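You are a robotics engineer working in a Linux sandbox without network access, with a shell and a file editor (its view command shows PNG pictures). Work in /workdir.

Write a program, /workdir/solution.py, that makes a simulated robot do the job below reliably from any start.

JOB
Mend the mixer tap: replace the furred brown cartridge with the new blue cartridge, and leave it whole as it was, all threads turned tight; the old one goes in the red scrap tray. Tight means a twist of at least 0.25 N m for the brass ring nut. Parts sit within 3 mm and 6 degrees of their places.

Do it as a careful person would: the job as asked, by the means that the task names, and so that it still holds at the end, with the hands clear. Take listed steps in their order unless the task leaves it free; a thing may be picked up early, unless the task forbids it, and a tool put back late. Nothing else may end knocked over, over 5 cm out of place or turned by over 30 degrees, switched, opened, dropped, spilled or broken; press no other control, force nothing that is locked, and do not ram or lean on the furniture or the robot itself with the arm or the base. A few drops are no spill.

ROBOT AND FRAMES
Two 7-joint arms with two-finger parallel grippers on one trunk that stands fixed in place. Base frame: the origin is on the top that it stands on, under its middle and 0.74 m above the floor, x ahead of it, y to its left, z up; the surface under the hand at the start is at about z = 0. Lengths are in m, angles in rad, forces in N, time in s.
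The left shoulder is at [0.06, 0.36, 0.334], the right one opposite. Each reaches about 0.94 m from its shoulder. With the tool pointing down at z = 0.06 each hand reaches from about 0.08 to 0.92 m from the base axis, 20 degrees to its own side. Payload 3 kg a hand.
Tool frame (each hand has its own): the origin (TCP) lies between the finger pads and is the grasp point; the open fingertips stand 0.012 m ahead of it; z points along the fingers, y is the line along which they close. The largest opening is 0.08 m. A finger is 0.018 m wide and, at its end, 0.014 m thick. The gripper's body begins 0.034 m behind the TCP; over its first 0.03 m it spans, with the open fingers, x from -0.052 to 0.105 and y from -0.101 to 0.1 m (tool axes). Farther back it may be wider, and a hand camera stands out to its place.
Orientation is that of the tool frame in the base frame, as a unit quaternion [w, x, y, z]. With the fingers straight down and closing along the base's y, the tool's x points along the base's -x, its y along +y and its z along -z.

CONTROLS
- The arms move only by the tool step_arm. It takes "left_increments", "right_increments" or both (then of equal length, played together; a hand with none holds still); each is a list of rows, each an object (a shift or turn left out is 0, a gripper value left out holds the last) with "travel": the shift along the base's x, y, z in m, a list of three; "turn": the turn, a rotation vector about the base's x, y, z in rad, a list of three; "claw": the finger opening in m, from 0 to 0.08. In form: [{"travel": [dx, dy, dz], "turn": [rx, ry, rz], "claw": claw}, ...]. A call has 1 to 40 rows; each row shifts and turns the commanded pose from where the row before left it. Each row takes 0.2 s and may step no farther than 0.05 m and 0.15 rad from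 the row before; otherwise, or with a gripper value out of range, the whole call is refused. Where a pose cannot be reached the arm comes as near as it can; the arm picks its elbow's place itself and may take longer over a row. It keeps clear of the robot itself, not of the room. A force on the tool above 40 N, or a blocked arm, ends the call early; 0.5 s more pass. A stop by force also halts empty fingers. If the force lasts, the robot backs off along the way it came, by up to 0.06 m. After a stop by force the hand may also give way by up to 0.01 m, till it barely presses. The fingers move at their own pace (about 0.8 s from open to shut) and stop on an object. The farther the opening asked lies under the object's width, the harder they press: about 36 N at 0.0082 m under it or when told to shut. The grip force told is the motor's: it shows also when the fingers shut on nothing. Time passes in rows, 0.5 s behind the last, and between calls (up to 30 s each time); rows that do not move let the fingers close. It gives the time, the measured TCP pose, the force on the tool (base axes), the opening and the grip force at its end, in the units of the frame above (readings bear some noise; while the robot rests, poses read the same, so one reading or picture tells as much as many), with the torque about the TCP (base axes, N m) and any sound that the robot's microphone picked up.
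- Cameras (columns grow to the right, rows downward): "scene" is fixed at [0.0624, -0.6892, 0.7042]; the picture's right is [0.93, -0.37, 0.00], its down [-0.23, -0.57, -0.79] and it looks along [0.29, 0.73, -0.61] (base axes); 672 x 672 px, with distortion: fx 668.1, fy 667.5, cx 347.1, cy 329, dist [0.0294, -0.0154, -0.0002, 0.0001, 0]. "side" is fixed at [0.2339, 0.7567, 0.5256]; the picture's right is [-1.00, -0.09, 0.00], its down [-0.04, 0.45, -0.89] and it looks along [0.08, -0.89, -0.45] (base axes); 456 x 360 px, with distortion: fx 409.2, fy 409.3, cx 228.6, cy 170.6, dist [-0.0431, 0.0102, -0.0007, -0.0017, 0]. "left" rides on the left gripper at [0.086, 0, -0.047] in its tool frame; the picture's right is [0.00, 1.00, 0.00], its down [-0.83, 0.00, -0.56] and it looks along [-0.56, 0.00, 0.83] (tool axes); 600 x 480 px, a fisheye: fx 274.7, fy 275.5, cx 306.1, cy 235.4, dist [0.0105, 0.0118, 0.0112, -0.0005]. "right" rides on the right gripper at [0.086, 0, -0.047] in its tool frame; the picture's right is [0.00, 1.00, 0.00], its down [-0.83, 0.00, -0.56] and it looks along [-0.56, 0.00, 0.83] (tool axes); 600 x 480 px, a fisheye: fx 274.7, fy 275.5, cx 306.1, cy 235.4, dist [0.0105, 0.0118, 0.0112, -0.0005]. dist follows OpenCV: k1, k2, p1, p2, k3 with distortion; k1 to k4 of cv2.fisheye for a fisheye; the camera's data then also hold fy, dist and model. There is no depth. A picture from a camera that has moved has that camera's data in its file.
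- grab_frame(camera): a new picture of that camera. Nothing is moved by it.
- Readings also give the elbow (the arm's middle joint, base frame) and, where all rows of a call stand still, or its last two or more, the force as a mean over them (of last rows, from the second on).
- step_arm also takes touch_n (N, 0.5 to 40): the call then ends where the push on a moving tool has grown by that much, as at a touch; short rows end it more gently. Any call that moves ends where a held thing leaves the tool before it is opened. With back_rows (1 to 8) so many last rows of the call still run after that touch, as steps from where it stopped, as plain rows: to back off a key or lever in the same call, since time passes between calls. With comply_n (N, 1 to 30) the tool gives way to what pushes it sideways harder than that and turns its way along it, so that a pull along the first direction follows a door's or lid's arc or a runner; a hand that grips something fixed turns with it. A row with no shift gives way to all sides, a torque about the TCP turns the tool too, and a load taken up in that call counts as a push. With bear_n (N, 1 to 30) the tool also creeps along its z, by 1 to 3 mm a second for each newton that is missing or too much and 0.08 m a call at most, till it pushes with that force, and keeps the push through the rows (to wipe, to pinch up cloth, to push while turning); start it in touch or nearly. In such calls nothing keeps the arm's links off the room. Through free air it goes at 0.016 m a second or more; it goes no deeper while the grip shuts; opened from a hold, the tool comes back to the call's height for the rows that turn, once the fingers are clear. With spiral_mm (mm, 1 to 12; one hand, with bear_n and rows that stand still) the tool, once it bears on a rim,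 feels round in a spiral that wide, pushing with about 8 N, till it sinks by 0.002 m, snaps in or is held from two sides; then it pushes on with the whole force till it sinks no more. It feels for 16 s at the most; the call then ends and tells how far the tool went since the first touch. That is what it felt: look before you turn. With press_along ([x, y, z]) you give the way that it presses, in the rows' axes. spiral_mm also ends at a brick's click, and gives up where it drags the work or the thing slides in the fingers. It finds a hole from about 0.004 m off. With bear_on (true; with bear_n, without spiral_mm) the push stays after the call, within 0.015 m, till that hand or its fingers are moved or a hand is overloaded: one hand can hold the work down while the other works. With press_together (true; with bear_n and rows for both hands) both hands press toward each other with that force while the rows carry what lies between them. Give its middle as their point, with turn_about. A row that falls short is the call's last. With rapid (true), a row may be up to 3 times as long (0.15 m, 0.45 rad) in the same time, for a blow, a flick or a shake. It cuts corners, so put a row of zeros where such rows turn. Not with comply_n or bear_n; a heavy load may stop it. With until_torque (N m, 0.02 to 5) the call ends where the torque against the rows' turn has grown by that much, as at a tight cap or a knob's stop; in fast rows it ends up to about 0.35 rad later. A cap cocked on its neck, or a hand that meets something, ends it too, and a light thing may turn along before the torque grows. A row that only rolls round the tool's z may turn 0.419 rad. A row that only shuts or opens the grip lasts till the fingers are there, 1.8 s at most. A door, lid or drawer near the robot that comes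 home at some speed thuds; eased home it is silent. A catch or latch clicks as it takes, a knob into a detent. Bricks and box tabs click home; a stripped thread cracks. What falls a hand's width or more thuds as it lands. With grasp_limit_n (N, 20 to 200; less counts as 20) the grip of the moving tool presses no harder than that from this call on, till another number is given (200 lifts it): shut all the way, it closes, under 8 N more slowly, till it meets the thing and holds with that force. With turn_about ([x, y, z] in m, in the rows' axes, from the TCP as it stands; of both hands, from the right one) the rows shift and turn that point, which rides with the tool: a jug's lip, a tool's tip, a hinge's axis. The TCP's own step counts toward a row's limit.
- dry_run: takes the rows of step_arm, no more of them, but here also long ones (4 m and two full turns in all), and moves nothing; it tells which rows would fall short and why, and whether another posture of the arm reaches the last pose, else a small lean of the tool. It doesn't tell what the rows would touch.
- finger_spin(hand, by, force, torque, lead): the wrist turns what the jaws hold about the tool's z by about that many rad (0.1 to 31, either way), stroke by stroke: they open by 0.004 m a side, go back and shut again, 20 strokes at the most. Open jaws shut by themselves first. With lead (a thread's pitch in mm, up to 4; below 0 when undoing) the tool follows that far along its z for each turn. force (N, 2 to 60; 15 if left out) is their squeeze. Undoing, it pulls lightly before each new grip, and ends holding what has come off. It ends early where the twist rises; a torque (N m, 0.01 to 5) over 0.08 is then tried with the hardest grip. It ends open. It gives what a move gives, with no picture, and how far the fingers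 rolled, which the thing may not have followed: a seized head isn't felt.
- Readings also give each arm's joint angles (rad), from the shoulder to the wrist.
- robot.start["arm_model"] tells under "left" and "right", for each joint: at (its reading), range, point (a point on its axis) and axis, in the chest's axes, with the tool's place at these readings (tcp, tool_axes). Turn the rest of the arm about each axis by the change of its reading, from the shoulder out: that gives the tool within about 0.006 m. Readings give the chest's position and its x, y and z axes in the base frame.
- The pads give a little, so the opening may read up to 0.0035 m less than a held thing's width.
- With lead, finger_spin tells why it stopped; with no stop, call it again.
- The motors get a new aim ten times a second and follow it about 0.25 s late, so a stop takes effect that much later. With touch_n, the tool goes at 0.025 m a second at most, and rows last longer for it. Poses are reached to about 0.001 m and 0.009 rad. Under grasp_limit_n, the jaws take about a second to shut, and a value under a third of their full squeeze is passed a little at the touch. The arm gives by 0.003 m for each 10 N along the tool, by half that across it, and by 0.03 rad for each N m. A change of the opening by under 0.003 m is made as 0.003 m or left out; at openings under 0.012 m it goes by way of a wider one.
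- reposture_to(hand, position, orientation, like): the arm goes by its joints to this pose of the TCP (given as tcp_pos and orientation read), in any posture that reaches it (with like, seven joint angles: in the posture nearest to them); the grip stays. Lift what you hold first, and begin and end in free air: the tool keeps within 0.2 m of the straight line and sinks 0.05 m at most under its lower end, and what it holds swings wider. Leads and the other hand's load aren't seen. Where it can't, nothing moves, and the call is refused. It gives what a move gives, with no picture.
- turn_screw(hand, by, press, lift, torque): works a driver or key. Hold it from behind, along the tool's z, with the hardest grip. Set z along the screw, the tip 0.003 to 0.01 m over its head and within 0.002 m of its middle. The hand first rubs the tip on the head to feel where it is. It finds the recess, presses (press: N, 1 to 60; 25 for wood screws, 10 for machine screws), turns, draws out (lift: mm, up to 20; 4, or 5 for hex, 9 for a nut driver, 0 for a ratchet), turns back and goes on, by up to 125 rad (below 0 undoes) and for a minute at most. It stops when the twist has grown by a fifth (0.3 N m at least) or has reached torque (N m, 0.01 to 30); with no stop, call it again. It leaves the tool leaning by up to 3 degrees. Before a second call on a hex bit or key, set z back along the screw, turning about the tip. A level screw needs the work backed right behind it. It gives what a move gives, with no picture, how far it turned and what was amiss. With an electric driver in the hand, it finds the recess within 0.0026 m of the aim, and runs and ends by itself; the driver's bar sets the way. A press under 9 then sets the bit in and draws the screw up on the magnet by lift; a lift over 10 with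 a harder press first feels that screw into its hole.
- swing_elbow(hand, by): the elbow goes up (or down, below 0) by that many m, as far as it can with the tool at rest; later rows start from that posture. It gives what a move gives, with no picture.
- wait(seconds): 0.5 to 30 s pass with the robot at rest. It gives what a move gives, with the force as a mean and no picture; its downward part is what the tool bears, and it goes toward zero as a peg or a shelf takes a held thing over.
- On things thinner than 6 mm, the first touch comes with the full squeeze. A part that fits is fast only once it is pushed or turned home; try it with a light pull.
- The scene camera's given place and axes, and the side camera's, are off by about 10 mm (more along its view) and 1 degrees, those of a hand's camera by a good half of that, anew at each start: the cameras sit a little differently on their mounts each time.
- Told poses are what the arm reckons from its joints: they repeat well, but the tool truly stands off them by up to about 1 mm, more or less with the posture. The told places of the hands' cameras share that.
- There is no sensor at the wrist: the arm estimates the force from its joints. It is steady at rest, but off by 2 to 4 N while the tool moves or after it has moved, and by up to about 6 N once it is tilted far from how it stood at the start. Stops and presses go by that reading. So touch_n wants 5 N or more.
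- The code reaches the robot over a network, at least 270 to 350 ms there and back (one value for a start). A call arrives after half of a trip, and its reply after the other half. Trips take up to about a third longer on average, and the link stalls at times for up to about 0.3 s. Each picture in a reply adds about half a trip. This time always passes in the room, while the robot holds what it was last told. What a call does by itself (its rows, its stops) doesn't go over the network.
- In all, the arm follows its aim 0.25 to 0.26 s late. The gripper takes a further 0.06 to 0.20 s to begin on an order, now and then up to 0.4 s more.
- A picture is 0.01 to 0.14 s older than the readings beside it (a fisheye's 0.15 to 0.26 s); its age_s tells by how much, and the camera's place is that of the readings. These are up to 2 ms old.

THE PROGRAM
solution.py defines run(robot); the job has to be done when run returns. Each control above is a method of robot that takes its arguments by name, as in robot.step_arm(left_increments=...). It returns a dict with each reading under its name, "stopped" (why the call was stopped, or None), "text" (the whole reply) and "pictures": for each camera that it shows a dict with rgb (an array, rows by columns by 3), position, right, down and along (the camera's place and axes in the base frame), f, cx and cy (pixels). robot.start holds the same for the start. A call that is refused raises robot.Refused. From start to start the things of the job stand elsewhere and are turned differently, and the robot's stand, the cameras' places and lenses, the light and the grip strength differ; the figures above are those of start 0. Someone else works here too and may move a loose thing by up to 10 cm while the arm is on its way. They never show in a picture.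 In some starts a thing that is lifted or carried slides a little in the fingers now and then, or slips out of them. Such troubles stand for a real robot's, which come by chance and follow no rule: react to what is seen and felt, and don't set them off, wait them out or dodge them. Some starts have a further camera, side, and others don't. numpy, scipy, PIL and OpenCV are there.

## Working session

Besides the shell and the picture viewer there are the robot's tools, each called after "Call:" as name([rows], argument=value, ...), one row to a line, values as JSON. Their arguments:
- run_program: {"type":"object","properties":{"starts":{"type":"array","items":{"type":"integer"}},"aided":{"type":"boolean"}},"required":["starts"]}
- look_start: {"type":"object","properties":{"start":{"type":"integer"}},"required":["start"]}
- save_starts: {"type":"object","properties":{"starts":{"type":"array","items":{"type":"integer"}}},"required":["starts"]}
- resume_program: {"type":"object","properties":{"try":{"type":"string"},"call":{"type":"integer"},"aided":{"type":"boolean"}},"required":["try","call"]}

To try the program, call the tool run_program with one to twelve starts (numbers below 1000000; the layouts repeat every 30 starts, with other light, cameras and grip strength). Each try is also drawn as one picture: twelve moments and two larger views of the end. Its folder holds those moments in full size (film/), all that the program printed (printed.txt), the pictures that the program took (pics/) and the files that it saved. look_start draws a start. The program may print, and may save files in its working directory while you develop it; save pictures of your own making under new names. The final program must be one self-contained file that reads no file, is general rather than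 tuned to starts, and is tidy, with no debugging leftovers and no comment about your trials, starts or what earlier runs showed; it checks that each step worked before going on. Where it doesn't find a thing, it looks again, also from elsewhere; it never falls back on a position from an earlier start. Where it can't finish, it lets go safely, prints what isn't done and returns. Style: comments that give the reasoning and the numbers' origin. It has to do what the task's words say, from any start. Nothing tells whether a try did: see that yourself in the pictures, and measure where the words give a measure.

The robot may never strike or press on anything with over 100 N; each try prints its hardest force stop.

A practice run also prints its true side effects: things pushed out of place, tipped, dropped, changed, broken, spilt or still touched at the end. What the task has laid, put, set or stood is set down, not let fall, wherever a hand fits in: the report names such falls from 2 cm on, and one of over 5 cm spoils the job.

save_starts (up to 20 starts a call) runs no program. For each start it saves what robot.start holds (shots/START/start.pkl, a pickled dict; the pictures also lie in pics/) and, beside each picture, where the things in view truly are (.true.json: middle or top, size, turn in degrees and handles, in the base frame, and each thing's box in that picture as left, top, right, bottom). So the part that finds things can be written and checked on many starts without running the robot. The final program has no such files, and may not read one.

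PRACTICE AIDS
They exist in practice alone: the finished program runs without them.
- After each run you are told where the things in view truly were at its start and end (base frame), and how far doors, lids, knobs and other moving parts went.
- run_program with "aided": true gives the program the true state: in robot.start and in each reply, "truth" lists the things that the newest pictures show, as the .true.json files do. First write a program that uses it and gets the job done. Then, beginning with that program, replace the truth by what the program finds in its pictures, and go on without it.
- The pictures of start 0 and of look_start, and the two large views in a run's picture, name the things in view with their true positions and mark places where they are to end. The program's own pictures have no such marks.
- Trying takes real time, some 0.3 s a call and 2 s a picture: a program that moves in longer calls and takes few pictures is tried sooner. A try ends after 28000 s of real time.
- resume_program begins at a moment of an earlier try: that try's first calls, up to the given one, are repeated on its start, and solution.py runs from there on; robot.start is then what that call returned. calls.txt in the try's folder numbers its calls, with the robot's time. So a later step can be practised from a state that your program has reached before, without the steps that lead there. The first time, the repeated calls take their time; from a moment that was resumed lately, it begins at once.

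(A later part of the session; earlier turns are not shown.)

```bash
cd /workdir/dev; sed -n 1,300p src/p8_job.py
```

```text
# --------------------------------------------------------------------------------------------
# The job
# --------------------------------------------------------------------------------------------

PITCH = 1.5 * MM    # of the nut's thread, which is 3.3 turns long
STROKE = 216 * DEG  # of the wrist, about the middle of its range
TILTS = np.arange(-45, 61, 5) * DEG  # beyond these the camera or the palm would meet the table


def usual_tilt(part):
    """The red tray stands so near the shoulder that only a tilted hand gets into it."""
    return 22 * DEG if part is OLD else 0.0


def skew(part, held):
    """By how much the axis of a part held like this differs from that in its usual grip."""
    return float(np.arccos(np.clip(held[:3, 2] @ tool_at((0, 0, 0), 0, usual_tilt(part))[2, :3], -1, 1)))


def opening_for(width):
    return min(width + 0.022, 0.08)


def grip_depths(tool, points, least=0):
    """The tool pose, ever shallower, at the depths where palm and fingertips keep off the part and the top."""
    for back in np.arange(least, 9) * MM:
        shallow = tool @ frame(-back * UP)
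        if (not meets(points, [(PALM, shallow)], 3 * MM)
                and carry(shallow, finger_points(0))[:, 2].min() > points[:, 2].min() + 2 * MM):
            yield shallow


def grasps(part, pose):
    """Tool poses whose fingers close square across the part's axis."""
    standing, on_side = pose[2, 2] > 0.7, abs(pose[2, 2]) < 0.7
    both_ways = np.array([0, np.pi])
    if on_side:
        yaws = heading(pose[:3, 2]) + both_ways
    elif part is LEVER:  # upside down, it has to be turned about the length of its arm
        yaws = heading(pose[:3, 0]) + both_ways + (0 if standing else np.pi / 2)
    else:
        yaws = heading(pose[:3, 0]) + np.arange(0, 360, 10) * DEG
    place, points = carry(pose, (part.grip if standing else part.low_grip) * UP), carry(pose, part.points)
    for yaw, tilt in itertools.product(yaws, TILTS):
        # A fallen lever is taken by its very foot, and with the tips alone so that the foot can come down first.
        for tool in grip_depths(tool_at(place, yaw, tilt), points, 7 if part is LEVER and not standing else 0):
            x, y, z = carry(inverse(tool), points).T
            if part is not LEVER or not ((abs(y) > part.width / 2 + 4 * MM) & (abs(x) < 0.0105) & (z < 0.0135)).any():
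                yield tool
                break


def rough_grasps(part, pose):
    """Tool poses that straddle some of the part from any side, each with the width between the fingers.

    The part may twist as they shut, but such a hold is enough to get it out of a tight corner.
    """
    body = part.shape.profile[1, 1] / 2 * UP
    places = [body] + [np.array([x, 0, 0.019]) for x in (0.04, 0.06, 0.08) if part is LEVER]
    jaws = np.vstack([grid(np.array([-0.01, 0, 0.01]), np.arange(-44, 45, 2) * MM, z).reshape(-1, 3) for z in (-0.012, 0, 0.012)])
    points = carry(pose, part.points)
    for place, yaw, tilt in itertools.product(places, np.arange(0, 360, 15) * DEG, TILTS[1::2]):
        for tool in itertools.islice(grip_depths(tool_at(carry(pose, place) + 2 * MM * UP, yaw, tilt), points), 1):
            between = jaws[part.shape.contains(carry(inverse(pose) @ tool, jaws), 1 * MM), 1]
            if len(between) and np.ptp(between) < 0.072:
                yield tool @ frame((0, (between.min() + between.max()) / 2, 0)), np.ptp(between)


def stances(part, held):
    """Tool poses that put a part held like this on a level top at the origin, each with how awkward that is.

    Best is a lean from which it rights itself (squat parts tip at about 45 degrees, a cartridge
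    at 30), next one from which it rolls on its side (past 110 degrees it drops on its head).
    The lower its middle, the less it falls.
    """
    level = np.arctan2(-held[0, 2], -held[2, 2])  # the tilt at which the part is upright
    for tilt in TILTS + (level + 2.5 * DEG) % (5 * DEG) - 2.5 * DEG:
        tool = tool_at((0, 0, 0), 0, tilt)
        pose = tool @ held
        lowest = min(carry(where, points)[:, 2].min() - gap for where, points, gap in (
            (pose, part.points, 0), (tool, finger_points(0), 2 * MM), (tool, HAND, 4 * MM)))
        lean = np.arccos(np.clip(pose[2, 2], -1, 1))
        rights_itself = lean < (35 if part.width > 0.6 * part.points[:, 2].max() else 20) * DEG
        awkward = 3 * lean if rights_itself else 6 + 3 * abs(lean - np.pi / 2) + 4 * (lean > 109 * DEG)
        yield (shifted(tool, -pose[:3, 3] * (1, 1, 0) - lowest * UP),
               awkward + 100 * (carry(pose, part.middle)[2] - lowest))


class Job(Scout):
    setbacks = 0   # in the present step
    rough = False  # whether the held part may have twisted as the fingers shut

    # ---- taking and leaving ----

    def lower_round(self, part, tool, pose, rough_width=None):
        """Brings the open fingers from the standoff round the part at that pose and shuts them."""
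        self.arm.settle(tool @ frame(-0.035 * UP))
        self.misses.append(tool)
        if self.arm.feel(0.035 * tool[:3, 2], push=10):
            raise Trouble(f'the fingers met something at the {part.name}')
        self.rough = rough_width is not None
        self.arm.grip(rough_width or part.width, or_less=self.rough)
        self.misses.pop()
        self.held = inverse(tool) @ pose

    def release(self, part, opening=None):
        self.lying[part], self.held = self.arm.pose @ self.held, None
        self.arm.open(opening or opening_for(self.arm.holding))

    def cheapest(self, options):
        """Of options (cost, tool pose, detail), the pose and detail of the cheapest that is possible, or None."""
        options = sorted(options, key=lambda option: option[0])
        best = self.first_possible(tool for _, tool, _ in options)
        log('cheapest', best is not None and (next(round(c, 2) for c, t, w in options if t is best), 'tilt', round(np.arcsin(best[2, 0]) / DEG)))
        return next(((tool, detail) for _, tool, detail in options if tool is best), None)

    def grasp_cost(self, part, tool, rough_width):
        """Least for the usual grip, or the best for standing the part up, that leaves the hand room."""
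        pose = self.lying[part]
        held, standing = inverse(tool) @ pose, pose[2, 2] > 0.7
        cost = 5 * self.crowding(tool, opening_for(rough_width or part.width), but=part)
        # What was in the way before is passed best with the fingers closing another way.
        cost += sum(4 * (miss[:3, 1] @ tool[:3, 1]) ** 4 + 2 * np.allclose(miss, tool, atol=0.15)
                    for miss in self.misses if apart(miss[:3, 3], tool[:3, 3]) < 0.015)
        if rough_width:  # a last resort; the narrower and the nearer the part's weight, the less it twists
            return cost + 18 + 100 * rough_width + 2 * abs(tool[2, 0]) + 30 * apart(tool[:3, 3], pose[:3, 3])
        cost += 3 * skew(part, held) if standing else min(awkward for _, awkward in stances(part, held))
        if part in (NEW, LEVER) and standing:  # the camera should see the lug or arm
            return cost + 0.5 * abs(lean_and_yaw(inverse(held))[1]) + 7 * (not self.arm.reaches(self.seat(part) @ inverse(held)))
        return cost + 0.2 * abs(wrap(lean_and_yaw(tool)[1] - np.pi))

    def best_grasp(self, part):
        """The tool's pose and, for a rough grip, the width there; None if this arm can't get at the part."""
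        pose = self.lying[part]
        ways = itertools.chain(((tool, None) for tool in grasps(part, pose)), rough_grasps(part, pose))
        return self.cheapest((self.grasp_cost(part, tool, width), tool, width)
                             for tool, width in ways if self.arm.reaches(tool) and self.is_safe(tool))

    def pick_up(self, part, tool, rough_width):
        """Grips a loose part. A last look from close by shows whether it has been moved meanwhile."""
        before = self.lying[part]
        log('grasp', self.arm.side, rough_width, 'skew', round(skew(part, inverse(tool) @ before) / DEG))
        self.travel(tool @ frame(-STANDOFF * UP), opening_for(rough_width or part.width))
        # On the speckled slab one view may not be enough; by the third setback, searches have confirmed the place.
        if not self.see_part(part, self.arm.look()) and self.setbacks < 3:
            raise Trouble(f'the {part.name} is no longer where it was')
        pose, middle = self.lying[part], carry(before, part.middle)
        yaw = heading((pose[:3, :3] @ before[:3, :3].T)[:, 0])
        self.lower_round(part, shifted(turned(tool, yaw * UP, middle), carry(pose, part.middle) - middle), pose, rough_width)
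        del self.lying[part]
        if self.on_tap(pose):
            self.draw_up(part)
        else:
            self.arm.move(*self.way_out(part))

    def holds_well(self, part):
        return self.arm is self.right and not self.rough and skew(part, self.held) < 35 * DEG

    def fetch(self, part):
        """Ends with a loose part in its usual grip. A fallen one is stood up a quarter turn at a time."""
        for turns in range(8):
            if self.arm is self.left:
                self.change_hands()
            middle = carry(self.lying[part], part.middle)
            if self.setbacks or turns or not self.see_part(part, self.look_over(middle)):
                self.search(part, middle)
            pose = self.lying[part]
            if part is NUT and self.on_tap(pose) and pose[2, 3] < NUT.seat + 0.008:
                del self.lying[NUT]
                return self.unscrew(at_least=0)
            grasp = self.best_grasp(part)
            if grasp is None:
                self.change_hands()
                self.search(part, carry(pose, part.middle))
                grasp = self.best_grasp(part)
            if grasp is None:
                raise Trouble(f'the {part.name} is out of reach')
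            self.pick_up(part, *grasp)
            if self.holds_well(part) and pose[2, 2] > 0.7:
                return
            self.park(part)
        raise Trouble(f'the {part.name} does not stand up')

    def take(self, part):
        """Ends with the part in the fingers, be it from its seat or from wherever it lies."""
        if self.held is not None and not self.holds_well(part):
            self.park(part)
        if part in self.lying:
            self.fetch(part)
        elif self.held is None and part is NUT:
            self.unscrew()
        elif self.held is None:
            self.pull_off(part)

    def parking(self):
        """Spots on the bare top in easy reach, 4 cm apart; first the one that leaves the hand the most room."""
        spots = Table.PLANE[::2, ::2].reshape(-1, 3)

        def distance(point):
            return np.hypot(*(spots - point)[:, :2].T)

        gaps = [1.6 * self.table.free(spots)]
        gaps += [distance(carry(self.tap, np.array([x, 0, 0]))) - 0.05 for x in (0, 0.09, 0.17)]
        gaps += [distance(carry(pose, np.array([x, 0, 0]))) for other, pose in self.lying.items()
                 for x in ((0, 0.07) if other is LEVER else (0,))]
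        if self.tray is not None:
            gaps.append(1.6 * (distance(self.tray) - 0.08))
        score = (3 * np.minimum(np.min(gaps, 0), 0.11) + 1.3 * np.minimum(self.table.room(spots), 0.2)
                 - 0.1 * distance(self.tap[:3, 3]))
        handy = ((abs(distance(self.right.shoulder) - 0.5) < 0.18) & (distance(self.left.shoulder) > 0.42)
                 & (distance(self.arm.shoulder) < 0.75) & (spots[:, 0] > 0.26))
        chosen = []
        while handy.any() and len(chosen) < 8:
            chosen.append(spots[handy][score[handy].argmax()])
            handy &= (distance(chosen[-1]) > 0.04) & (np.min(gaps, 0) > 0.06)
        return chosen

    def placing(self, part, spots):
        """The spot, and the tool's pose there, to stand the held part on, or else to lay it on its side."""
        options = []
        for stance, awkward in sorted(stances(part, self.held), key=lambda option: option[1])[:8]:
            for (rank, spot), yaw in itertools.product(enumerate(spots), np.arange(0, 360, 15) * DEG):
                tool = upright(*spot, yaw) @ stance
                if not self.arm.reaches(tool):
                    continue
                pose = tool @ self.held
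                cost = awkward + 5 * self.crowding(tool, opening_for(self.arm.holding)) + 0.4 * rank + 0.2 * abs(yaw - np.pi)
                if part is LEVER:  # all of its arm has to be over bare wood
                    cost += 100 * max(0.025 - self.table.free(carry(pose, part.points)).min(), 0)
                if pose[2, 2] < 0.7:  # the next grip leans toward its head, and needs room and reach for that
                    after = tool_at(spot + 0.02 * UP, heading(pose[:3, 2]), -20 * DEG)
                    cost += 3 * self.crowding(after, opening_for(part.width)) + 3 * (not self.arm.reaches(after))
                options.append((cost, tool, spot))
        best = self.cheapest(options)
        if best is None:
            raise Trouble(f'there is no way to set the {part.name} down')
        return best

    def set_down(self, part, spots):
        """Lowers the held part by feel till it bears on one of the spots, lets go and backs off."""
        tool, spot = self.placing(part, spots)
        pose = tool @ self.held
        log('placing', spot, 'lean', round(np.arccos(min(pose[2, 2], 1)) / DEG))
        doubt = 0.04 if self.rough else 0.012  # how much lower than reckoned it may hang
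        self.carry_low(part, shifted(tool, (doubt + 0.023) * UP))
        if not self.rough:
            self.see_held(part, self.arm.look())
        planned, tool = tool[2, 3], pose @ inverse(self.held)
        low, high = sorted((planned, tool[2, 3]))  # it may have slid or only seem to, so feel for both heights
        self.arm.move(shifted(tool, (high + doubt + 0.013 - tool[2, 3]) * UP))
        if not self.arm.feel((low - high - doubt - 0.028) * UP, push=7) or self.arm.place[2] > high + doubt:
            self.table.mark_taken(spot)
            raise Trouble(f'the {part.name} did not come down on the bare top')
        self.release(part)
        if pose[2, 2] > 0.8:
            self.lying[part] = upright(*self.lying[part][:2, 3], spot[2], heading(pose[:3, 0])) @ part.rests[0]
        if part is DOME and not self.rough:
            self.shake_off(part)
        self.arm.move(self.arm.aim @ frame(-STANDOFF * UP))
        self.see_part(part, self.arm.look(), drag=15)

    def shake_off(self, part):
        """The thin dome can cling to a pad as the fingers open. A short lift shows it, a rub frees it."""
        down, pose = self.arm.aim, self.lying[part]
        rub = [{}] * 3 + [{'travel': (way * 3 * MM * down[:3, 0] * (1, 1, 0)).tolist()} for way in [1] * 4 + [-1] * 4]
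        for _ in range(5):
            self.arm.move(shifted(down, 0.012 * UP))
            view = self.arm.look()
            shifts = spread((view.tool[:3, 0], -2, 2, 1), (view.tool[:3, 1], -14, 14, 1))
            left, lifted = (scan(view, part.shape, shifted(pose, rise * UP), shifts).max() for rise in (0, 0.012))
            log('shake', round(left, 2), round(lifted, 2))
            if left > lifted:
                return
            self.arm.move(down)
            self.arm.press(10, rub, lift=0.004)
        self.arm.grip(part.width)
        self.held = inverse(down) @ self.lying.pop(part)
        raise Trouble(f'the {part.name} clings to a finger')

    def park(self, part):
        self.set_down(part, self.parking())

    # ---- taking the tap apart ----

    def hover_over_tap(self, plan, opening=None):
        """Goes to the pose that plan gives for the tap as it stands. Returns the view from there."""
        for _ in range(4):
            self.travel(plan(), opening)
            view = self.arm.look()
            if self.see_tap(view):
                return view
        raise Trouble('the tap does not stay in place')

    def pull_off(self, part):
        """Grips a part that is pushed onto or into the tap and draws it straight up."""
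        spins = (0, 180) if part is LEVER else sorted(range(-180, 180, 30), key=lambda spin: abs(spin + 60))
        grasp = self.first_possible(self.seat(part) @ tool_at(part.grip * UP, spin * DEG, usual_tilt(part)) for spin in spins)
        if grasp is None:
            raise Trouble(f'the {part.name} is out of reach')
        grasp = inverse(self.tap) @ grasp
```

```bash
cd /workdir/dev; sed -n 300,560p src/p8_job.py; cat devhook.py d8.py build.sh
```

```text
        grasp = inverse(self.tap) @ grasp
        self.hover_over_tap(lambda: self.tap @ grasp @ frame(-STANDOFF * UP), opening_for(part.width))
        self.lower_round(part, self.tap @ grasp, self.seat(part))
        self.draw_up(part)

    def draw_up(self, part):
        """Lifts the held part clear of the tap's mouth, by no more force than a push fit takes."""
        rise = part.mouth + 0.006 - part.lowest(self.arm.pose @ self.held)
        if rise > 0 and self.arm.feel(rise * UP, push=25):
            self.release(part)
            raise Trouble(f'the {part.name} does not come off')

    def nut_grip(self, roll, rise=0.0):
        place = self.tap[:3, 3] + (NUT.seat + NUT.grip + 0.001 + rise) * UP  # 1 mm more keeps the palm off the stem
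        return tool_at(place, self.arm.middle_yaw(place) + roll)

    def regrip_nut(self, roll, rise=0.0):
        """Lets go, rolls the wrist back and centres the open fingers on the nut."""
        self.release(NUT, NUT.width + 0.012)
        self.arm.spin(roll - self.arm.roll(self.arm.aim))
        self.arm.settle(self.nut_grip(roll, rise))

    def grip_nut(self):
        self.arm.grip(NUT.width)
        self.held = frame(NUT.grip * UP) @ FINGERS_DOWN
        del self.lying[NUT]

    def stroke(self, way, **options):
        """One stroke on the gripped nut: way 1 undoes, -1 does up. Returns the turns made."""
        before = self.arm.roll(self.arm.pose)
        self.arm.play([{'travel': [0, 0, way * PITCH * STROKE / (2 * np.pi)]}])  # the thread's rise, given in advance
        self.arm.spin(way * STROKE / 2 - self.arm.roll(self.arm.aim), **options)
        return abs(self.arm.roll(self.arm.pose) - before) / (2 * np.pi)

    def unscrew(self, at_least=3.5):
        """Undoes the nut; after so many turns, a light pull after each stroke tells whether it is free."""
        self.hover_over_tap(lambda: shifted(self.nut_grip(-STROKE / 2), STANDOFF * UP), opening_for(NUT.width))
        self.lower_round(NUT, self.nut_grip(-STROKE / 2), self.seat(NUT))
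        turns = 0.0
        for _ in range(12):
            turns += self.stroke(1)
            if turns > at_least and not self.arm.feel(0.01 * UP, push=7, pace=1.5 * MM):
                return self.draw_up(NUT)
            self.regrip_nut(-STROKE / 2, min(turns + 0.6, 3.3) * PITCH - 0.001)
            self.grip_nut()
        self.release(NUT)
        raise Trouble('the ring nut does not come off')

    def lay_aside(self, part):
        self.take(part)
        self.park(part)

    def scrap(self, part):
        if self.setbacks > 6 and part in self.lying and self.is_scrapped():
            return  # it has slipped into the tray, and lies too close to the rim to be gripped
        self.take(part)
        self.see_tray()
        out = (self.tray - self.arm.shoulder) * (1, 1, 0)
        distance = np.linalg.norm(out)
        self.set_down(part, [self.tray + out / distance * np.clip(0.235 - distance, 0, 0.03) + 0.004 * UP])
        if not self.is_scrapped():
            raise Trouble('the old cartridge is not in the red tray')

    def is_scrapped(self):
        """The tray is 0.13 m square, so within 5.5 cm of its middle the cartridge is inside the rim."""
        view = self.see_tray()
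        return self.see_part(OLD, view) and apart(carry(self.lying[OLD], OLD.middle), self.tray) < 0.055

    def recheck_scrap(self, part):
        if self.setbacks:
            self.scrap(part)
        elif not self.is_scrapped():
            raise Trouble('the old cartridge is no longer in the red tray')

    # ---- putting it together ----

    def offer(self, part, height):
        """The tool's pose with the held part's foot at this height on the tap's axis."""
        pose = shifted(self.seat(part), (height - part.seat) * UP)
        tool = pose @ inverse(self.held)
        if part.key is None:  # any way round will do
            yaw = self.arm.middle_yaw(self.tap[:3, 3]) - 60 * DEG
            tool = pose @ upright(0, 0, 0, yaw - lean_and_yaw(tool)[1]) @ inverse(self.held)
        return tool

    def has_entered(self, part):
        return (self.arm.pose @ self.held)[2, 3] < (part.seat + part.mouth) / 2

    def insert(self, part):
        """Lowers the held part onto its seat by feel. It is measured in the fingers just before."""
        for attempt in range(3):
            view = self.hover_over_tap(lambda: self.offer(part, 0.195))
            self.see_held(part, view)
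            lug = lug_shows([view], view.tool @ self.held) if part is NEW else None
            if skew(part, self.held) > 40 * DEG or lug is not None and lug < SEEN:
                break
            self.arm.settle(self.offer(part, part.mouth + 0.006))
            view = self.arm.look()
            if not self.see_tap(view):
                continue
            self.see_held(part, view)
            self.arm.settle(self.offer(part, part.mouth + 0.003))
            self.arm.sounds = ''
            self.arm.feel(-(part.mouth - part.seat + 0.009) * UP, pace=2.5 * MM)
            log('foot', part.name, (self.arm.pose @ self.held)[2, 3] - part.seat)
            if attempt and not self.has_entered(part):
                self.coax(part)
            if self.has_entered(part):
                return
            self.draw_up(part)
        self.park(part)
        raise Trouble(f'the {part.name} does not go in')

    def coax(self, part):
        """Feels round for the mouth, or turns to and fro for the key, under a light push."""
        if (self.arm.pose @ self.held)[2, 3] > part.mouth - 0.004:
            self.arm.press(8, spiral_mm=3)
        if part.key is not None and not self.has_entered(part):
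            step = 2.5 * DEG
            self.arm.press(6, [{'turn': [0, 0, way * step]} for way in [1] * 5 + [-1] * 10 + [1] * 5])
        self.arm.feel(-0.02 * UP, pace=2.5 * MM)
        log('coaxed', part.name, (self.arm.pose @ self.held)[2, 3] - part.seat)

    def nut_is_tight(self):
        """Turns the nut on in small steps and reads the twist at rest, against that of the empty hand."""
        def twists(count):
            readings = []
            for _ in range(count):
                self.arm.spin(-0.05)
                readings.append(self.arm.twist)
            return np.array(readings)

        self.regrip_nut(0.5)
        idle = twists(5)
        self.grip_nut()
        loaded = twists(12)
        log('twist', idle, loaded)
        return np.sort(loaded)[-2] - np.median(idle) > 0.3  # the job asks for 0.25 N m

    def screw_down(self):
        turns = 0.0
        for _ in range(14):
            self.regrip_nut(STROKE / 2, max(3.3 - turns, 0) * PITCH / 2)
            self.grip_nut()
            made = self.stroke(-1, until_torque=0.45)
            turns += made
            log('turns', turns)
            if (turns > 2.8 or made < 0.15) and self.nut_is_tight():
                return
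        self.release(NUT)
        raise Trouble('the ring nut does not get tight')

    def snap_home(self, part):
        """Presses a push fit home with the fingertips: a grip would loosen it again as it opens."""
        tips = part.seat + part.points[:, 2].max() + 0.012
        above = tool_at(self.tap[:3, 3] + (tips + 0.012) * UP, lean_and_yaw(self.arm.aim)[1])
        self.arm.settle(above)
        self.arm.open(0.026 if part is DOME else 0.0)  # on the dome, the fingers straddle the stem
        for force in (28, 30, 28, 30, 30):  # the lever takes about 25 N, the dome 20
            self.arm.feel(-0.018 * UP, pace=2.5 * MM)
            self.arm.press(force, lift=0.022)  # briskly, as the side load would loosen it on a slow way off
            log('pressed', part.name, self.arm.place[2] - tips, self.arm.sounds)
            self.arm.move(above)
            if self.arm.sounds.rfind('snap') > self.arm.sounds.rfind('pop'):
                return
        raise Trouble(f'the {part.name} does not snap home')

    def fit(self, part):
        self.take(part)
        self.insert(part)
        if part is NUT:
            self.screw_down()
        else:
            self.arm.press(10)
        self.release(part)
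        self.arm.move(self.arm.aim @ frame(-0.035 * UP))
        if part in (DOME, LEVER):
            self.snap_home(part)
        self.check_seat(part)
        del self.lying[part]

    def check_seat(self, part):
        view = self.hover_over_tap(lambda: shifted(self.arm.aim, (part.seat + part.grip + STANDOFF - self.arm.aim[2, 3]) * UP), 0.08)
        rises = spread((UP, -4, 30, 0.5))
        scores = scan(view, part.shape, self.seat(part), rises, self.screens())
        log('seat', part.name, rises[scores.argmax(), 2], round(scores.max(), 2), pose=shifted(self.seat(part), rises[scores.argmax()]), part=part)
        if rises[scores.argmax(), 2] > 3 * MM or scores.max() < SEEN / 2:
            raise Trouble(f'the {part.name} does not sit in its place')

    # ---- the whole job ----

    def prepare(self, spare):
        """Nothing is taken apart before the tap and the spare have been found."""
        views = self.survey()
        spots = [spot for view in views for spot in blue_spots(view, self.table.grey) if self.table.room(spot) > 0]
        self.search(spare, spots[0] if spots else self.tap[:3, 3] * (1, 1, 0))

    def back_off(self, part):
        """After trouble: notes where a lost part was last, and gets the hand clear of things."""
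        cornered = self.arm.fell_short
        if self.arm.holding is None:
            if self.held is not None:
                self.lying[part], self.held = self.arm.pose @ self.held, None
            if self.arm.place[2] < CRUISE - 0.01:
                self.arm.feel(-0.04 * self.arm.aim[:3, 2], push=20)
        elif self.on_tap(self.arm.pose @ self.held):
            self.draw_up(part)
        if cornered:  # the robot's own body is in the way; there is most room well in front of it
            self.arm.feel(0.03 * toward(heading((0.4, -0.1, 0) - self.arm.place)) + 0.01 * UP, push=20)

    def persist(self, step, part):
        """Runs a step till it works. After any trouble it begins again with a new look for the part."""
        for self.setbacks in range(10):
            try:
                if self.setbacks:
                    self.back_off(part)
                return step(part)
            except Trouble as trouble:
                print(f'Setback: {trouble}.')
                log('TROUBLE', trouble)
        raise Lost('trying again has not helped')

    def let_go(self, part):
        """Sets down what is held, on a free spot or else by feel right below, and takes the hand up."""
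        if self.arm.holding is not None and self.setbacks > 3:
            self.arm.feel(-0.3 * UP)
            self.release(part)
        elif self.arm.holding is not None:
            self.park(part)
        self.back_off(part)
        self.arm.move(self.route(self.arm.aim)[0])


def run(robot):
    job = Job(robot)
    steps = [('find the tap and the new cartridge', job.prepare, NEW),
             ('take off the lever', job.lay_aside, LEVER),
             ('take off the dome', job.lay_aside, DOME),
             ('unscrew the ring nut', job.lay_aside, NUT),
             ('put the old cartridge in the red tray', job.scrap, OLD),
             ('fit the new cartridge', job.fit, NEW),
             ('screw the ring nut tight', job.fit, NUT),
             ('fit the dome', job.fit, DOME),
             ('fit the lever', job.fit, LEVER),
             ('see that the old cartridge is still in the tray', job.recheck_scrap, OLD)]
    for index, (_, step, part) in enumerate(steps):
        try:
            job.persist(step, part)
        except Lost as reason:
            print(f'Giving up: {reason}. Not done:', '; '.join(text for text, _, _ in steps[index:]) + '.')
            with contextlib.suppress(Lost):
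                job.persist(job.let_go, part)
            return
    print('The tap is mended.')
# ---- development hooks (never part of the final file) ----
import pickle as _pk, sys as _sys, time as _time
TRUTH = {}
_count = [0]
TN = {LEVER: 'chrome lever', DOME: 'chrome dome', NUT: 'brass ring nut', OLD: 'furred brown cartridge', NEW: 'blue cartridge'}
def _truth(rep):
    for t in rep.get('truth') or []: TRUTH[t['name']] = t
_last = [None]
def _look(self):
    if _count[0] > 400: _count[0] = 0; raise Lost('picture cap')
    rep = self.robot.grab_frame(camera=self.side); _truth(rep); _last[0] = {t['name']: t for t in rep.get('truth') or []}
    picture = rep['pictures'][self.side]
    f = _sys._getframe(1); names = []; part = ''
    while f.f_code.co_name not in ('run', 'persist', '_persist2', '_run'):
        names.append(f.f_code.co_name); part = part or getattr(f.f_locals.get('part'), 'name', ''); f = f.f_back
    names = [n for n in names[::-1] if n not in ('look_from', '<listcomp>', '<lambda>', '_look2')]
    name = '%03d_%s_%s' % (_count[0], '-'.join(names[-2:]), part.replace(' ', '')); _count[0] += 1
    d = {k: v for k, v in self.reply.items() if k not in ('pictures', 'arm_model')}
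    d.update(pic=picture, truth=rep.get('truth'), hand=self.side, mount=self.mount.copy())
    _pk.dump(d, open(name + '.pkl', 'wb'))
    with open('log.txt', 'a') as f: print('@', name, file=f)
    v = View(picture, self.place, self.opening, self.mount); v.name = name
    return v
Arm.look = _look
_note = Arm.note
def _note2(self, reply):
    _note(self, reply); _truth(reply)
    extra = [x for x in reply['text'].split('\n') if not x.startswith(('clock', 'left_', 'right_', 'chest', 'left joints allow', 'right joints allow'))]
    lean, yaw = lean_and_yaw(self.pose)
    with open('log.txt', 'a') as f:
        f.write('[%.1f] %s p=%s yaw=%.1f lean=%s F=%s Tz=%.2f w=%.4f g=%.0f j7=%.2f %s\n' % (reply['clock'], self.side[0], self.place.round(4), yaw / DEG, (lean[:2] / DEG).round(1), self.force, self.twist, self.opening, reply[self.side + '_grip_force'], reply[self.side + '_joint angles'][6], ' | '.join(extra)[:220]))
Arm.note = _note2
def log(*a, pose=None, part=None):
    if pose is not None:
        a += ('at', carry(pose, part.middle).round(3), 'tilt %.0f' % (np.arccos(np.clip(pose[2, 2], -1, 1)) / DEG))
        t = (_last[0] or {}).get(TN[part])
        if t is not None:
            mid = part.middle if part not in (OLD, NEW) else np.array([0.0017, 0, 0.035])
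            dy = wrap(heading(pose[:3, 0]) - t['yaw'] * DEG + (np.pi / 2 if part in (OLD, NEW) else 0)) / DEG
            a += ('ERR', ((carry(pose, mid) - t['centre']) * 1000).round(1), 'dyaw %.1f' % dy if part.key is not None else '', 'truetilt', t['tilt'])
    with open('log.txt', 'a') as f: print('#', *a, file=f)
np.set_printoptions(suppress=True, linewidth=200, precision=4)
# fault injection: parts are let fall in motion, within the first 3 to 22 cm after a lift
_play = Arm.play; _grip = Arm.grip; _persist = Job.persist
_st = dict(rng=None, part=None, left=0, at=None, step='', dist=None, pics=0)
def _persist2(self, step, part):
    if _st['rng'] is None: _st['rng'] = np.random.default_rng(int(1e4 * self.right.place[0]) + SEED)
    _st.update(part=part, step=step.__name__, pics=_count[0])
    _st['left'] = int(_st['rng'].random() < CHANCE.get((step.__name__, part), 0))
    _st['dist'] = _st['rng'].uniform(0.03, 0.22)
    log('STEP', step.__name__, part.name)
    if step.__name__ == 'fit' and STOP: raise SystemExit
    return _persist(self, step, part)
Job.persist = _persist2
def _grip2(self, *a, **k):
    _grip(self, *a, **k); _st['at'] = self.place.copy(); _st['gone'] = 0.0
Arm.grip = _grip2
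def _play2(self, rows, **options):
    if self.holding is not None and _st['left'] and not options:
        p = self.aim[:3, 3].copy()
        for k, row in enumerate(rows):
            p += row.get('travel', 0)
            if p[2] - _st['at'][2] > 0.03 or _st['gone']: _st['gone'] += np.linalg.norm(row.get('travel', 0))
            if _st['gone'] > _st['dist'] - 0.03 and _st['gone'] and k < 36:
                _st['left'] = 0; held = self.holding; self.holding = None
                rows = [dict(r) for r in rows[:k + 3]]; rows[max(k - 1, 0)]['claw'] = min(held + 0.012, 0.08)
                _play(self, rows + [{}] * 4)
                log('DROP', _st['part'].name)
                self.holding = held
                return _play(self, [{'claw': 0.0}, {}])
    return _play(self, rows, **options)
Arm.play = _play2
_look1 = Arm.look
def _look2(self):
    if _count[0] - _st['pics'] > CAP: _st['pics'] = _count[0]; raise Lost('picture cap')
    return _look1(self)
Arm.look = _look2
_run = run
def run(robot):
    with contextlib.suppress(SystemExit): _run(robot)
SEED, CAP, STOP = 1, 90, True
CHANCE = {('lay_aside', LEVER): 1, ('lay_aside', DOME): 0.7, ('lay_aside', NUT): 0.7, ('scrap', OLD): 1}
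#!/bin/sh
cd /workdir/dev; cat src/p*.py devhook.py $1 > ../solution.py; python -c "import ast;ast.parse(open('../solution.py').read())"
```

```bash
cd /workdir/runs; cat /tmp/lg.sh; for s in 120 121 122 126 127; do echo == $s; grep -n "TROUBLE\|DROP\|STEP" 036_start$s/log.txt | cut -c1-140; done
```

```text
grep -nE '^# (STEP|DROP|TROUB|grasp|placing|mount|cheapest|examine .* 0\.(1[7-9]|[2-9])|see)|heard|stopped|out of reach' /workdir/runs/$1/log.txt | grep -v 'touch' | sed -E 's/ F=.*w=/ w=/; s/; the commanded.*//' | cut -c1-${2:-170}
== 120
3:# STEP prepare new cartridge
48:# STEP lay_aside lever
62:# DROP lever
64:# TROUBLE the part slipped out of the fingers
112:# TROUBLE the part slipped out of the fingers
184:# TROUBLE the fingers met something at the lever
263:# TROUBLE the part slipped out of the fingers
375:# TROUBLE the fingers met something at the lever
459:# STEP lay_aside dome
475:# DROP dome
477:# TROUBLE the part slipped out of the fingers
523:# STEP lay_aside ring nut
579:# STEP scrap old cartridge
592:# DROP old cartridge
594:# TROUBLE the part slipped out of the fingers
668:# TROUBLE the fingers met something at the old cartridge
699:# TROUBLE the fingers met something at the old cartridge
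732:# TROUBLE the fingers shut to 55 mm, not to 50 mm
765:# TROUBLE the fingers met something at the old cartridge
799:# TROUBLE the fingers shut to 71 mm, not to 66 mm
938:# STEP fit new cartridge
== 121
3:# STEP prepare new cartridge
51:# STEP lay_aside lever
75:# STEP lay_aside dome
90:# DROP dome
92:# TROUBLE the part slipped out of the fingers
139:# STEP lay_aside ring nut
190:# DROP ring nut
192:# TROUBLE the part slipped out of the fingers
337:# STEP scrap old cartridge
347:# DROP old cartridge
349:# TROUBLE the part slipped out of the fingers
407:# TROUBLE the hand met something on its way
432:# TROUBLE the hand met something on its way
462:# TROUBLE the fingers met something at the old cartridge
== 122
3:# STEP prepare new cartridge
51:# STEP lay_aside lever
64:# DROP lever
66:# TROUBLE the part slipped out of the fingers
216:# STEP lay_aside dome
230:# DROP dome
232:# TROUBLE the part slipped out of the fingers
289:# TROUBLE the dome did not come down on the bare top
308:# STEP lay_aside ring nut
356:# DROP ring nut
358:# TROUBLE the part slipped out of the fingers
420:# STEP scrap old cartridge
430:# DROP old cartridge
432:# TROUBLE the part slipped out of the fingers
475:# TROUBLE the old cartridge is no longer where it was
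508:# TROUBLE the fingers shut to 71 mm, not to 66 mm
538:# TROUBLE the fingers met something at the old cartridge
568:# TROUBLE the fingers met something at the old cartridge
614:# TROUBLE the fingers shut to 70 mm, not to 62 mm
664:# TROUBLE the fingers met something at the old cartridge
699:# TROUBLE the fingers shut to 71 mm, not to 64 mm
734:# TROUBLE the fingers met something at the old cartridge
771:# TROUBLE the fingers met something at the old cartridge
772:# STEP let_go old cartridge
== 126
3:# STEP prepare new cartridge
51:# STEP lay_aside lever
67:# DROP lever
69:# TROUBLE the part slipped out of the fingers
159:# TROUBLE the lever is no longer where it was
248:# STEP lay_aside dome
260:# DROP dome
262:# TROUBLE the part slipped out of the fingers
307:# STEP lay_aside ring nut
358:# DROP ring nut
360:# TROUBLE the part slipped out of the fingers
409:# TROUBLE the part slipped out of the fingers
450:# TROUBLE the ring nut did not come down on the bare top
484:# TROUBLE a pose was out of reach
527:# STEP scrap old cartridge
530:# TROUBLE a pose was out of reach
542:# DROP old cartridge
544:# TROUBLE the part slipped out of the fingers
594:# STEP fit new cartridge
== 127
3:# STEP prepare new cartridge
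51:# STEP lay_aside lever
64:# DROP lever
66:# TROUBLE the part slipped out of the fingers
197:# TROUBLE the fingers met something at the lever
324:# STEP lay_aside dome
337:# DROP dome
339:# TROUBLE the part slipped out of the fingers
429:# TROUBLE the fingers shut to 0 mm, not to 56 mm
569:# STEP lay_aside ring nut
624:# STEP scrap old cartridge
636:# DROP old cartridge
638:# TROUBLE the part slipped out of the fingers
687:# STEP fit new cartridge
```

```bash
cd /workdir/runs; sed -n 349,470p 036_start121/log.txt | sed -E 's/; the commanded.*//; s/ Tz=.* w=/ w=/' | cut -c1-230 | grep -v '^@' | head -100
```

```text
# TROUBLE the part slipped out of the fingers
[631.7] r p=[ 0.3746 -0.0583  0.2654] yaw=164.1 lean=[ 5.9 16.1] F=[ 0.8 -0.9 -1.1] w=0.0000 g=23 j7=0.23 
[633.9] r p=[0.3704 0.0118 0.2497] yaw=150.1 lean=[0.1 0.2] F=[ 0.  -0.9  1.7] w=0.0798 g=0 j7=0.66 
[636.0] r p=[0.3704 0.0116 0.2498] yaw=150.1 lean=[0.1 0.2] F=[ 0.  -1.   1.7] w=0.0798 g=0 j7=0.66 
[637.4] r p=[0.3535 0.0618 0.2476] yaw=160.1 lean=[-0.2  0. ] F=[-0.5 -2.2  0.3] w=0.0798 g=0 j7=0.62 
[639.5] r p=[0.3534 0.0619 0.2498] yaw=160.1 lean=[-0.2  0. ] F=[ 0.1 -0.8  0.4] w=0.0798 g=0 j7=0.62 
[643.4] r p=[0.2891 0.     0.2469] yaw=-89.6 lean=[-0.   0.3] F=[ 1.1 -1.2  0.2] w=0.0798 g=0 j7=-1.13 
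[645.4] r p=[0.2894 0.0003 0.2502] yaw=-89.7 lean=[-0.   0.3] F=[-0.2 -1.4  0.8] w=0.0798 g=0 j7=-1.13 
[647.4] r p=[0.4502 0.0156 0.2484] yaw=-79.7 lean=[0.4 0.1] F=[ 2.7 -1.3 -0.2] w=0.0798 g=0 j7=-1.36 
[649.5] r p=[0.4502 0.0155 0.2501] yaw=-79.8 lean=[ 0.4 -0. ] F=[ 1.2 -1.5 -0.8] w=0.0798 g=0 j7=-1.36 
[653.4] r p=[0.3737 0.0639 0.2476] yaw=30.4 lean=[ 0.  -0.1] F=[ 0.5 -0.9  0.7] w=0.0798 g=0 j7=-2.84 
# odd 0.05 0.08 at [0.372 0.015 0.129] tilt 135 ERR [  -4.3 -215.6  109.9] dyaw -38.1 truetilt 90
# examine old cartridge 4 0.08 at [0.372 0.015 0.129] tilt 135 ERR [  -4.3 -215.6  109.9] dyaw -38.1 truetilt 90
[685.4] r p=[0.3738 0.0639 0.2499] yaw=30.3 lean=[ 0.  -0.1] F=[ 0.8 -0.9 -0.2] w=0.0798 g=0 j7=-2.83 
[691.9] r p=[ 0.3224 -0.0571  0.2507] yaw=180.0 lean=[ 0. -0.] F=[-0.6 -1.5 -0.8] w=0.0798 g=0 j7=1.11 
# candidates old cartridge [(0.0, [0.45, -0.171, 0.035]), (0.05, [0.452, 0.055, 0.019])]
[703.7] r p=[ 0.3225 -0.0571  0.2506] yaw=-179.9 lean=[-0.   0.1] F=[-0.6 -1.4 -0.9] w=0.0798 g=0 j7=1.10 
[708.5] r p=[ 0.4311 -0.0896  0.2496] yaw=-30.0 lean=[-0.  0.] F=[ 0.9 -1.4  0.1] w=0.0798 g=0 j7=-1.46 
# candidates old cartridge [(0.07, [0.378, -0.054, 0.068]), (0.07, [0.384, -0.129, 0.049])]
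[721.4] r p=[ 0.431  -0.0896  0.2495] yaw=-30.1 lean=[-0.  0.] F=[ 1.1 -1.3  0.1] w=0.0798 g=0 j7=-1.46 
[726.3] r p=[ 0.2508 -0.0895  0.25  ] yaw=-179.9 lean=[-0.  0.] F=[ 0.7 -1.9  0.5] w=0.0798 g=0 j7=1.34 
# candidates old cartridge [(0.09, [0.374, -0.024, 0.068]), (0.12, [0.364, -0.026, 0.051])]
[740.5] r p=[ 0.2509 -0.0896  0.25  ] yaw=-179.9 lean=[-0.   0.1] F=[ 0.7 -2.   0.6] w=0.0798 g=0 j7=1.34 
[743.0] r p=[0.4302 0.0901 0.2499] yaw=179.7 lean=[0.  0.1] F=[ 0.4 -0.7 -0.1] w=0.0798 g=0 j7=0.67 
# candidates old cartridge [(0.09, [0.344, 0.057, 0.067]), (0.2, [0.386, 0.23, 0.017])]
[756.4] r p=[0.4301 0.0901 0.25  ] yaw=179.7 lean=[0.  0.1] F=[ 0.4 -0.6 -0.1] w=0.0798 g=0 j7=0.67 
[759.0] r p=[0.3608 0.2779 0.1174] yaw=171.1 lean=[-0.2  0.1] F=[-0.1 -1.8  1.9] w=0.0798 g=0 j7=0.95 
[761.7] r p=[0.3606 0.2773 0.25  ] yaw=171.2 lean=[-0.2  0.1] F=[ 0.2 -0.8 -0.5] w=0.0798 g=0 j7=1.01 
[765.2] r p=[0.3671 0.1956 0.1175] yaw=-118.8 lean=[-0.1  0.1] F=[ 0.1 -2.1  0. ] w=0.0798 g=0 j7=-0.34 
[767.8] r p=[0.3667 0.1956 0.2495] yaw=-118.7 lean=[ 0. -0.] F=[ 0.4 -0.9  0. ] w=0.0798 g=0 j7=-0.24 
[771.8] r p=[0.4201 0.2112 0.1171] yaw=-29.0 lean=[-0.  -0.1] F=[-1.1 -1.   0.6] w=0.0798 g=0 j7=-1.96 
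[774.4] r p=[0.4198 0.2108 0.2504] yaw=-29.0 lean=[-0.1 -0.2] F=[ 0.3 -0.1  1.4] w=0.0798 g=0 j7=-1.89 
[777.9] r p=[0.3812 0.2835 0.1171] yaw=41.1 lean=[-0.2 -0.1] F=[ 0.8 -2.1  2.4] w=0.0798 g=0 j7=-3.05 
# candidates old cartridge [(0.04, [0.385, 0.238, 0.037]), (0.23, [0.377, 0.231, 0.022])]
# odd 0.23 0.22 at [0.378 0.231 0.023] tilt 89 ERR [1.5 0.4 3. ] dyaw -108.1 truetilt 90
# examine old cartridge 4 0.23 at [0.377 0.231 0.022] tilt 90 ERR [1.2 0.2 2.5] dyaw -82.2 truetilt 90
# cheapest (np.float64(33.26), 'tilt', -30)
# grasp right None skew 142
[793.9] r p=[0.3809 0.2827 0.2495] yaw=41.1 lean=[-0.3 -0.1] F=[-0.2 -1.5  0.9] w=0.0798 g=0 j7=-2.99 
[800.0] r p=[0.3747 0.2032 0.0649] yaw=-94.0 lean=[29.9 -2.2] F=[ 0.8 -2.1  0.2] w=0.0557 g=0 j7=-1.70 
# see old cartridge 0.22 at [0.377 0.231 0.022] tilt 90 ERR [0.9 0.1 2.5] dyaw -82.5 truetilt 90
[801.8] r p=[0.3767 0.2124 0.0612] yaw=-94.7 lean=[30.4 -1.9] F=[ 0.6 -1.9 18. ] w=0.0557 g=0 j7=-1.68 
[802.8] r p=[0.3766 0.2126 0.0602] yaw=-94.7 lean=[31.  -1.3] F=[ 0.  -4.8 33.4] w=0.0560 g=1 j7=-1.69 
[804.0] r p=[0.3761 0.213  0.061 ] yaw=-94.9 lean=[30.9 -1.2] F=[ 1.7 -2.1  2.3] w=0.0560 g=0 j7=-1.69 stops so far: 1, the hardest at 46 N | stopped in row 1 (right hand): the force on the tool passed its limit at 46 N (the readi
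# TROUBLE the hand met something on its way
[806.9] r p=[0.3755 0.1912 0.0937] yaw=-94.8 lean=[30.6 -1.8] F=[ 2.6 -2.5  0.4] w=0.0557 g=0 j7=-1.68 stops so far: 1, the hardest at 46 N
[809.0] r p=[0.3755 0.1907 0.2489] yaw=-94.8 lean=[30.6 -1.8] F=[ 1.1 -0.4  0. ] w=0.0557 g=0 j7=-1.29 stops so far: 1, the hardest at 46 N
[813.1] r p=[0.3771 0.2325 0.2503] yaw=-179.9 lean=[-0.1 -0.1] F=[ 3.3 -3.1 -1.5] w=0.0798 g=0 j7=0.61 stops so far: 1, the hardest at 46 N
# candidates old cartridge [(0.13, [0.376, 0.215, 0.036]), (0.23, [0.38, 0.232, 0.021])]
[826.9] r p=[0.377  0.2325 0.2504] yaw=-179.8 lean=[-0.1 -0.1] F=[ 3.3 -3.1 -1.4] w=0.0798 g=0 j7=0.61 stops so far: 1, the hardest at 46 N
[829.0] r p=[0.3553 0.2786 0.1206] yaw=171.4 lean=[0.5 0.1] F=[-0.4 -1.6  0.7] w=0.0798 g=0 j7=0.81 stops so far: 1, the hardest at 46 N
[831.9] r p=[0.355  0.2775 0.2506] yaw=171.4 lean=[ 0.5 -0. ] F=[ 0.6 -1.5 -0.1] w=0.0798 g=0 j7=0.87 stops so far: 1, the hardest at 46 N
[835.3] r p=[0.3624 0.1971 0.1209] yaw=-118.6 lean=[-0.1  0.1] F=[ 1.3 -1.5  1.3] w=0.0798 g=0 j7=-0.47 stops so far: 1, the hardest at 46 N
[837.8] r p=[0.3612 0.197  0.2497] yaw=-118.6 lean=[-0.  0.] F=[ 0.6 -1.6  0.8] w=0.0798 g=0 j7=-0.37 stops so far: 1, the hardest at 46 N
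[841.9] r p=[0.4145 0.2131 0.1203] yaw=-28.2 lean=[ 0.2 -0.1] F=[ 1.  -0.9  1.7] w=0.0798 g=0 j7=-1.97 stops so far: 1, the hardest at 46 N
[844.7] r p=[0.4144 0.2127 0.2502] yaw=-28.2 lean=[ 0.3 -0.2] F=[ 0.3 -1.1  0.1] w=0.0798 g=0 j7=-1.89 stops so far: 1, the hardest at 46 N
[848.1] r p=[0.3763 0.285  0.1201] yaw=41.5 lean=[-0.2 -0.2] F=[ 0.8 -2.7  0.8] w=0.0798 g=0 j7=-3.05 stops so far: 1, the hardest at 46 N
# candidates old cartridge [(0.05, [0.381, 0.212, 0.031]), (0.24, [0.378, 0.231, 0.022])]
# odd 0.24 0.19 at [0.375 0.201 0.022] tilt 92 ERR [ -0.6 -28.5   2.1] dyaw 155.6 truetilt 90
# examine old cartridge 4 0.24 at [0.378 0.231 0.022] tilt 90 ERR [1.5 0.3 2.5] dyaw -101.0 truetilt 90
# cheapest (np.float64(33.3), 'tilt', -5)
# grasp right None skew 117
[863.5] r p=[0.3749 0.2851 0.2497] yaw=41.5 lean=[-0.2 -0.2] F=[-0.8 -1.2 -1. ] w=0.0798 g=0 j7=-2.99 stops so far: 1, the hardest at 46 N
[869.1] r p=[0.3785 0.2257 0.0854] yaw=-94.5 lean=[5.1 0. ] F=[ 1.5 -4.4  7. ] w=0.0560 g=0 j7=-1.00 stops so far: 2, the hardest at 46 N | stopped in row 23 (right hand): the force on the tool passed its limit at 40 N (the readin
# TROUBLE the hand met something on its way
[872.2] r p=[0.3785 0.2232 0.124 ] yaw=-94.5 lean=[ 4.7 -0.2] F=[ 0.  -2.2  2.5] w=0.0557 g=0 j7=-0.98 stops so far: 2, the hardest at 46 N
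[874.2] r p=[0.3776 0.2227 0.2498] yaw=-94.4 lean=[ 4.7 -0.2] F=[ 0.9 -0.4  1.1] w=0.0557 g=0 j7=-0.89 stops so far: 2, the hardest at 46 N
[877.8] r p=[0.3768 0.2308 0.2492] yaw=180.0 lean=[-0.3  0.3] F=[ 1.6 -0.3  0.6] w=0.0798 g=0 j7=0.58 stops so far: 2, the hardest at 46 N
# candidates old cartridge [(0.13, [0.373, 0.216, 0.035]), (0.21, [0.38, 0.231, 0.021])]
[891.0] r p=[0.3767 0.2308 0.2492] yaw=-179.9 lean=[-0.3  0.3] F=[ 1.6 -0.2  0.6] w=0.0798 g=0 j7=0.57 stops so far: 2, the hardest at 46 N
[893.1] r p=[0.355  0.279  0.1203] yaw=171.6 lean=[-0.1  0.1] F=[ 1.7 -1.5  1.2] w=0.0798 g=0 j7=0.83 stops so far: 2, the hardest at 46 N
[895.7] r p=[0.355  0.2783 0.2501] yaw=171.6 lean=[-0.1  0. ] F=[ 0.1 -2.9  1.2] w=0.0798 g=0 j7=0.87 stops so far: 2, the hardest at 46 N
[899.4] r p=[0.3615 0.1969 0.1199] yaw=-118.7 lean=[ 0.1 -0.1] F=[-1.  -0.2  0.4] w=0.0798 g=0 j7=-0.46 stops so far: 2, the hardest at 46 N
[901.9] r p=[0.3612 0.1962 0.2495] yaw=-118.7 lean=[ 0.1 -0.2] F=[-0.1 -1.9 -0.1] w=0.0798 g=0 j7=-0.35 stops so far: 2, the hardest at 46 N
[906.0] r p=[0.4143 0.2125 0.1203] yaw=-28.4 lean=[-0.3  0.2] F=[ 2.4 -1.8  0.7] w=0.0798 g=0 j7=-1.96 stops so far: 2, the hardest at 46 N
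[908.6] r p=[0.4138 0.2123 0.25  ] yaw=-28.5 lean=[-0.3  0.2] F=[ 0.9 -0.4 -0.7] w=0.0798 g=0 j7=-1.89 stops so far: 2, the hardest at 46 N
[912.1] r p=[0.375  0.2844 0.1199] yaw=41.7 lean=[-0. -0.] F=[ 0.7 -2.7  1.4] w=0.0798 g=0 j7=-3.06 stops so far: 2, the hardest at 46 N
# candidates old cartridge [(0.04, [0.378, 0.215, 0.033]), (0.23, [0.378, 0.231, 0.022])]
# odd 0.23 0.23 at [0.377 0.231 0.022] tilt 91 ERR [1.3 0.3 2.2] dyaw -38.2 truetilt 90
# examine old cartridge 4 0.23 at [0.378 0.231 0.022] tilt 90 ERR [1.5 0.4 2.4] dyaw -90.3 truetilt 90
# cheapest (np.float64(33.23), 'tilt', -30)
# grasp right None skew 142
[928.1] r p=[0.3749 0.2841 0.2502] yaw=41.7 lean=[ 0.  -0.1] F=[ 0.5 -0.9  0.7] w=0.0798 g=0 j7=-3.00 stops so far: 2, the hardest at 46 N
[934.1] r p=[0.3756 0.2042 0.0653] yaw=-94.1 lean=[30.2 -2.1] F=[-0.3  0.1  2.3] w=0.0557 g=0 j7=-1.70 stops so far: 2, the hardest at 46 N
# see old cartridge 0.24 at [0.377 0.232 0.022] tilt 90 ERR [1.1 1.  2.4] dyaw -90.7 truetilt 90
[935.8] r p=[0.3753 0.2129 0.0532] yaw=-94.8 lean=[30.  -2.3] F=[ 1.6 -1.2  2.6] w=0.0557 g=0 j7=-1.68 stops so far: 2, the hardest at 46 N
[937.3] r p=[0.3756 0.2143 0.0517] yaw=-94.6 lean=[30.  -2.3] F=[ 0.3 -2.6  2. ] w=0.0557 g=0 j7=-1.68 stops so far: 2, the hardest at 46 N | stopped in row 3 (right hand): the force on the tool changed by as much as was asked
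[938.8] r p=[0.3753 0.2149 0.051 ] yaw=-94.6 lean=[30.  -2.3] F=[ 2.3 -1.7  0.4] w=0.0557 g=0 j7=-1.68 stops so far: 2, the hardest at 46 N | stopped in row 3 (right hand): the force on the tool changed by as much as was asked
# TROUBLE the fingers met something at the old cartridge
[941.9] r p=[0.3741 0.1941 0.0838] yaw=-94.7 lean=[30.  -2.5] F=[ 1.2 -1.3  1.2] w=0.0557 g=0 j7=-1.68 stops so far: 2, the hardest at 46 N
[944.2] r p=[0.3744 0.1936 0.249 ] yaw=-94.7 lean=[30.  -2.3] F=[ 0.4 -2.6  1. ] w=0.0557 g=0 j7=-1.28 stops so far: 2, the hardest at 46 N
[948.2] r p=[0.3774 0.2318 0.249 ] yaw=-179.9 lean=[-0.   0.2] F=[-1.  -0.9  1.5] w=0.0798 g=0 j7=0.60 stops so far: 2, the hardest at 46 N
# candidates old cartridge [(0.0, False), (0.21, [0.38, 0.232, 0.021])]
[963.1] r p=[0.3775 0.2319 0.2501] yaw=-179.8 lean=[0.1 0.2] F=[ 0.5 -1.4  1.5] w=0.0798 g=0 j7=0.60 stops so far: 2, the hardest at 46 N
[965.3] r p=[0.355  0.2789 0.1213] yaw=171.6 lean=[0.  0.1] F=[-0.5 -1.5  0.6] w=0.0798 g=0 j7=0.82 stops so far: 2, the hardest at 46 N
```

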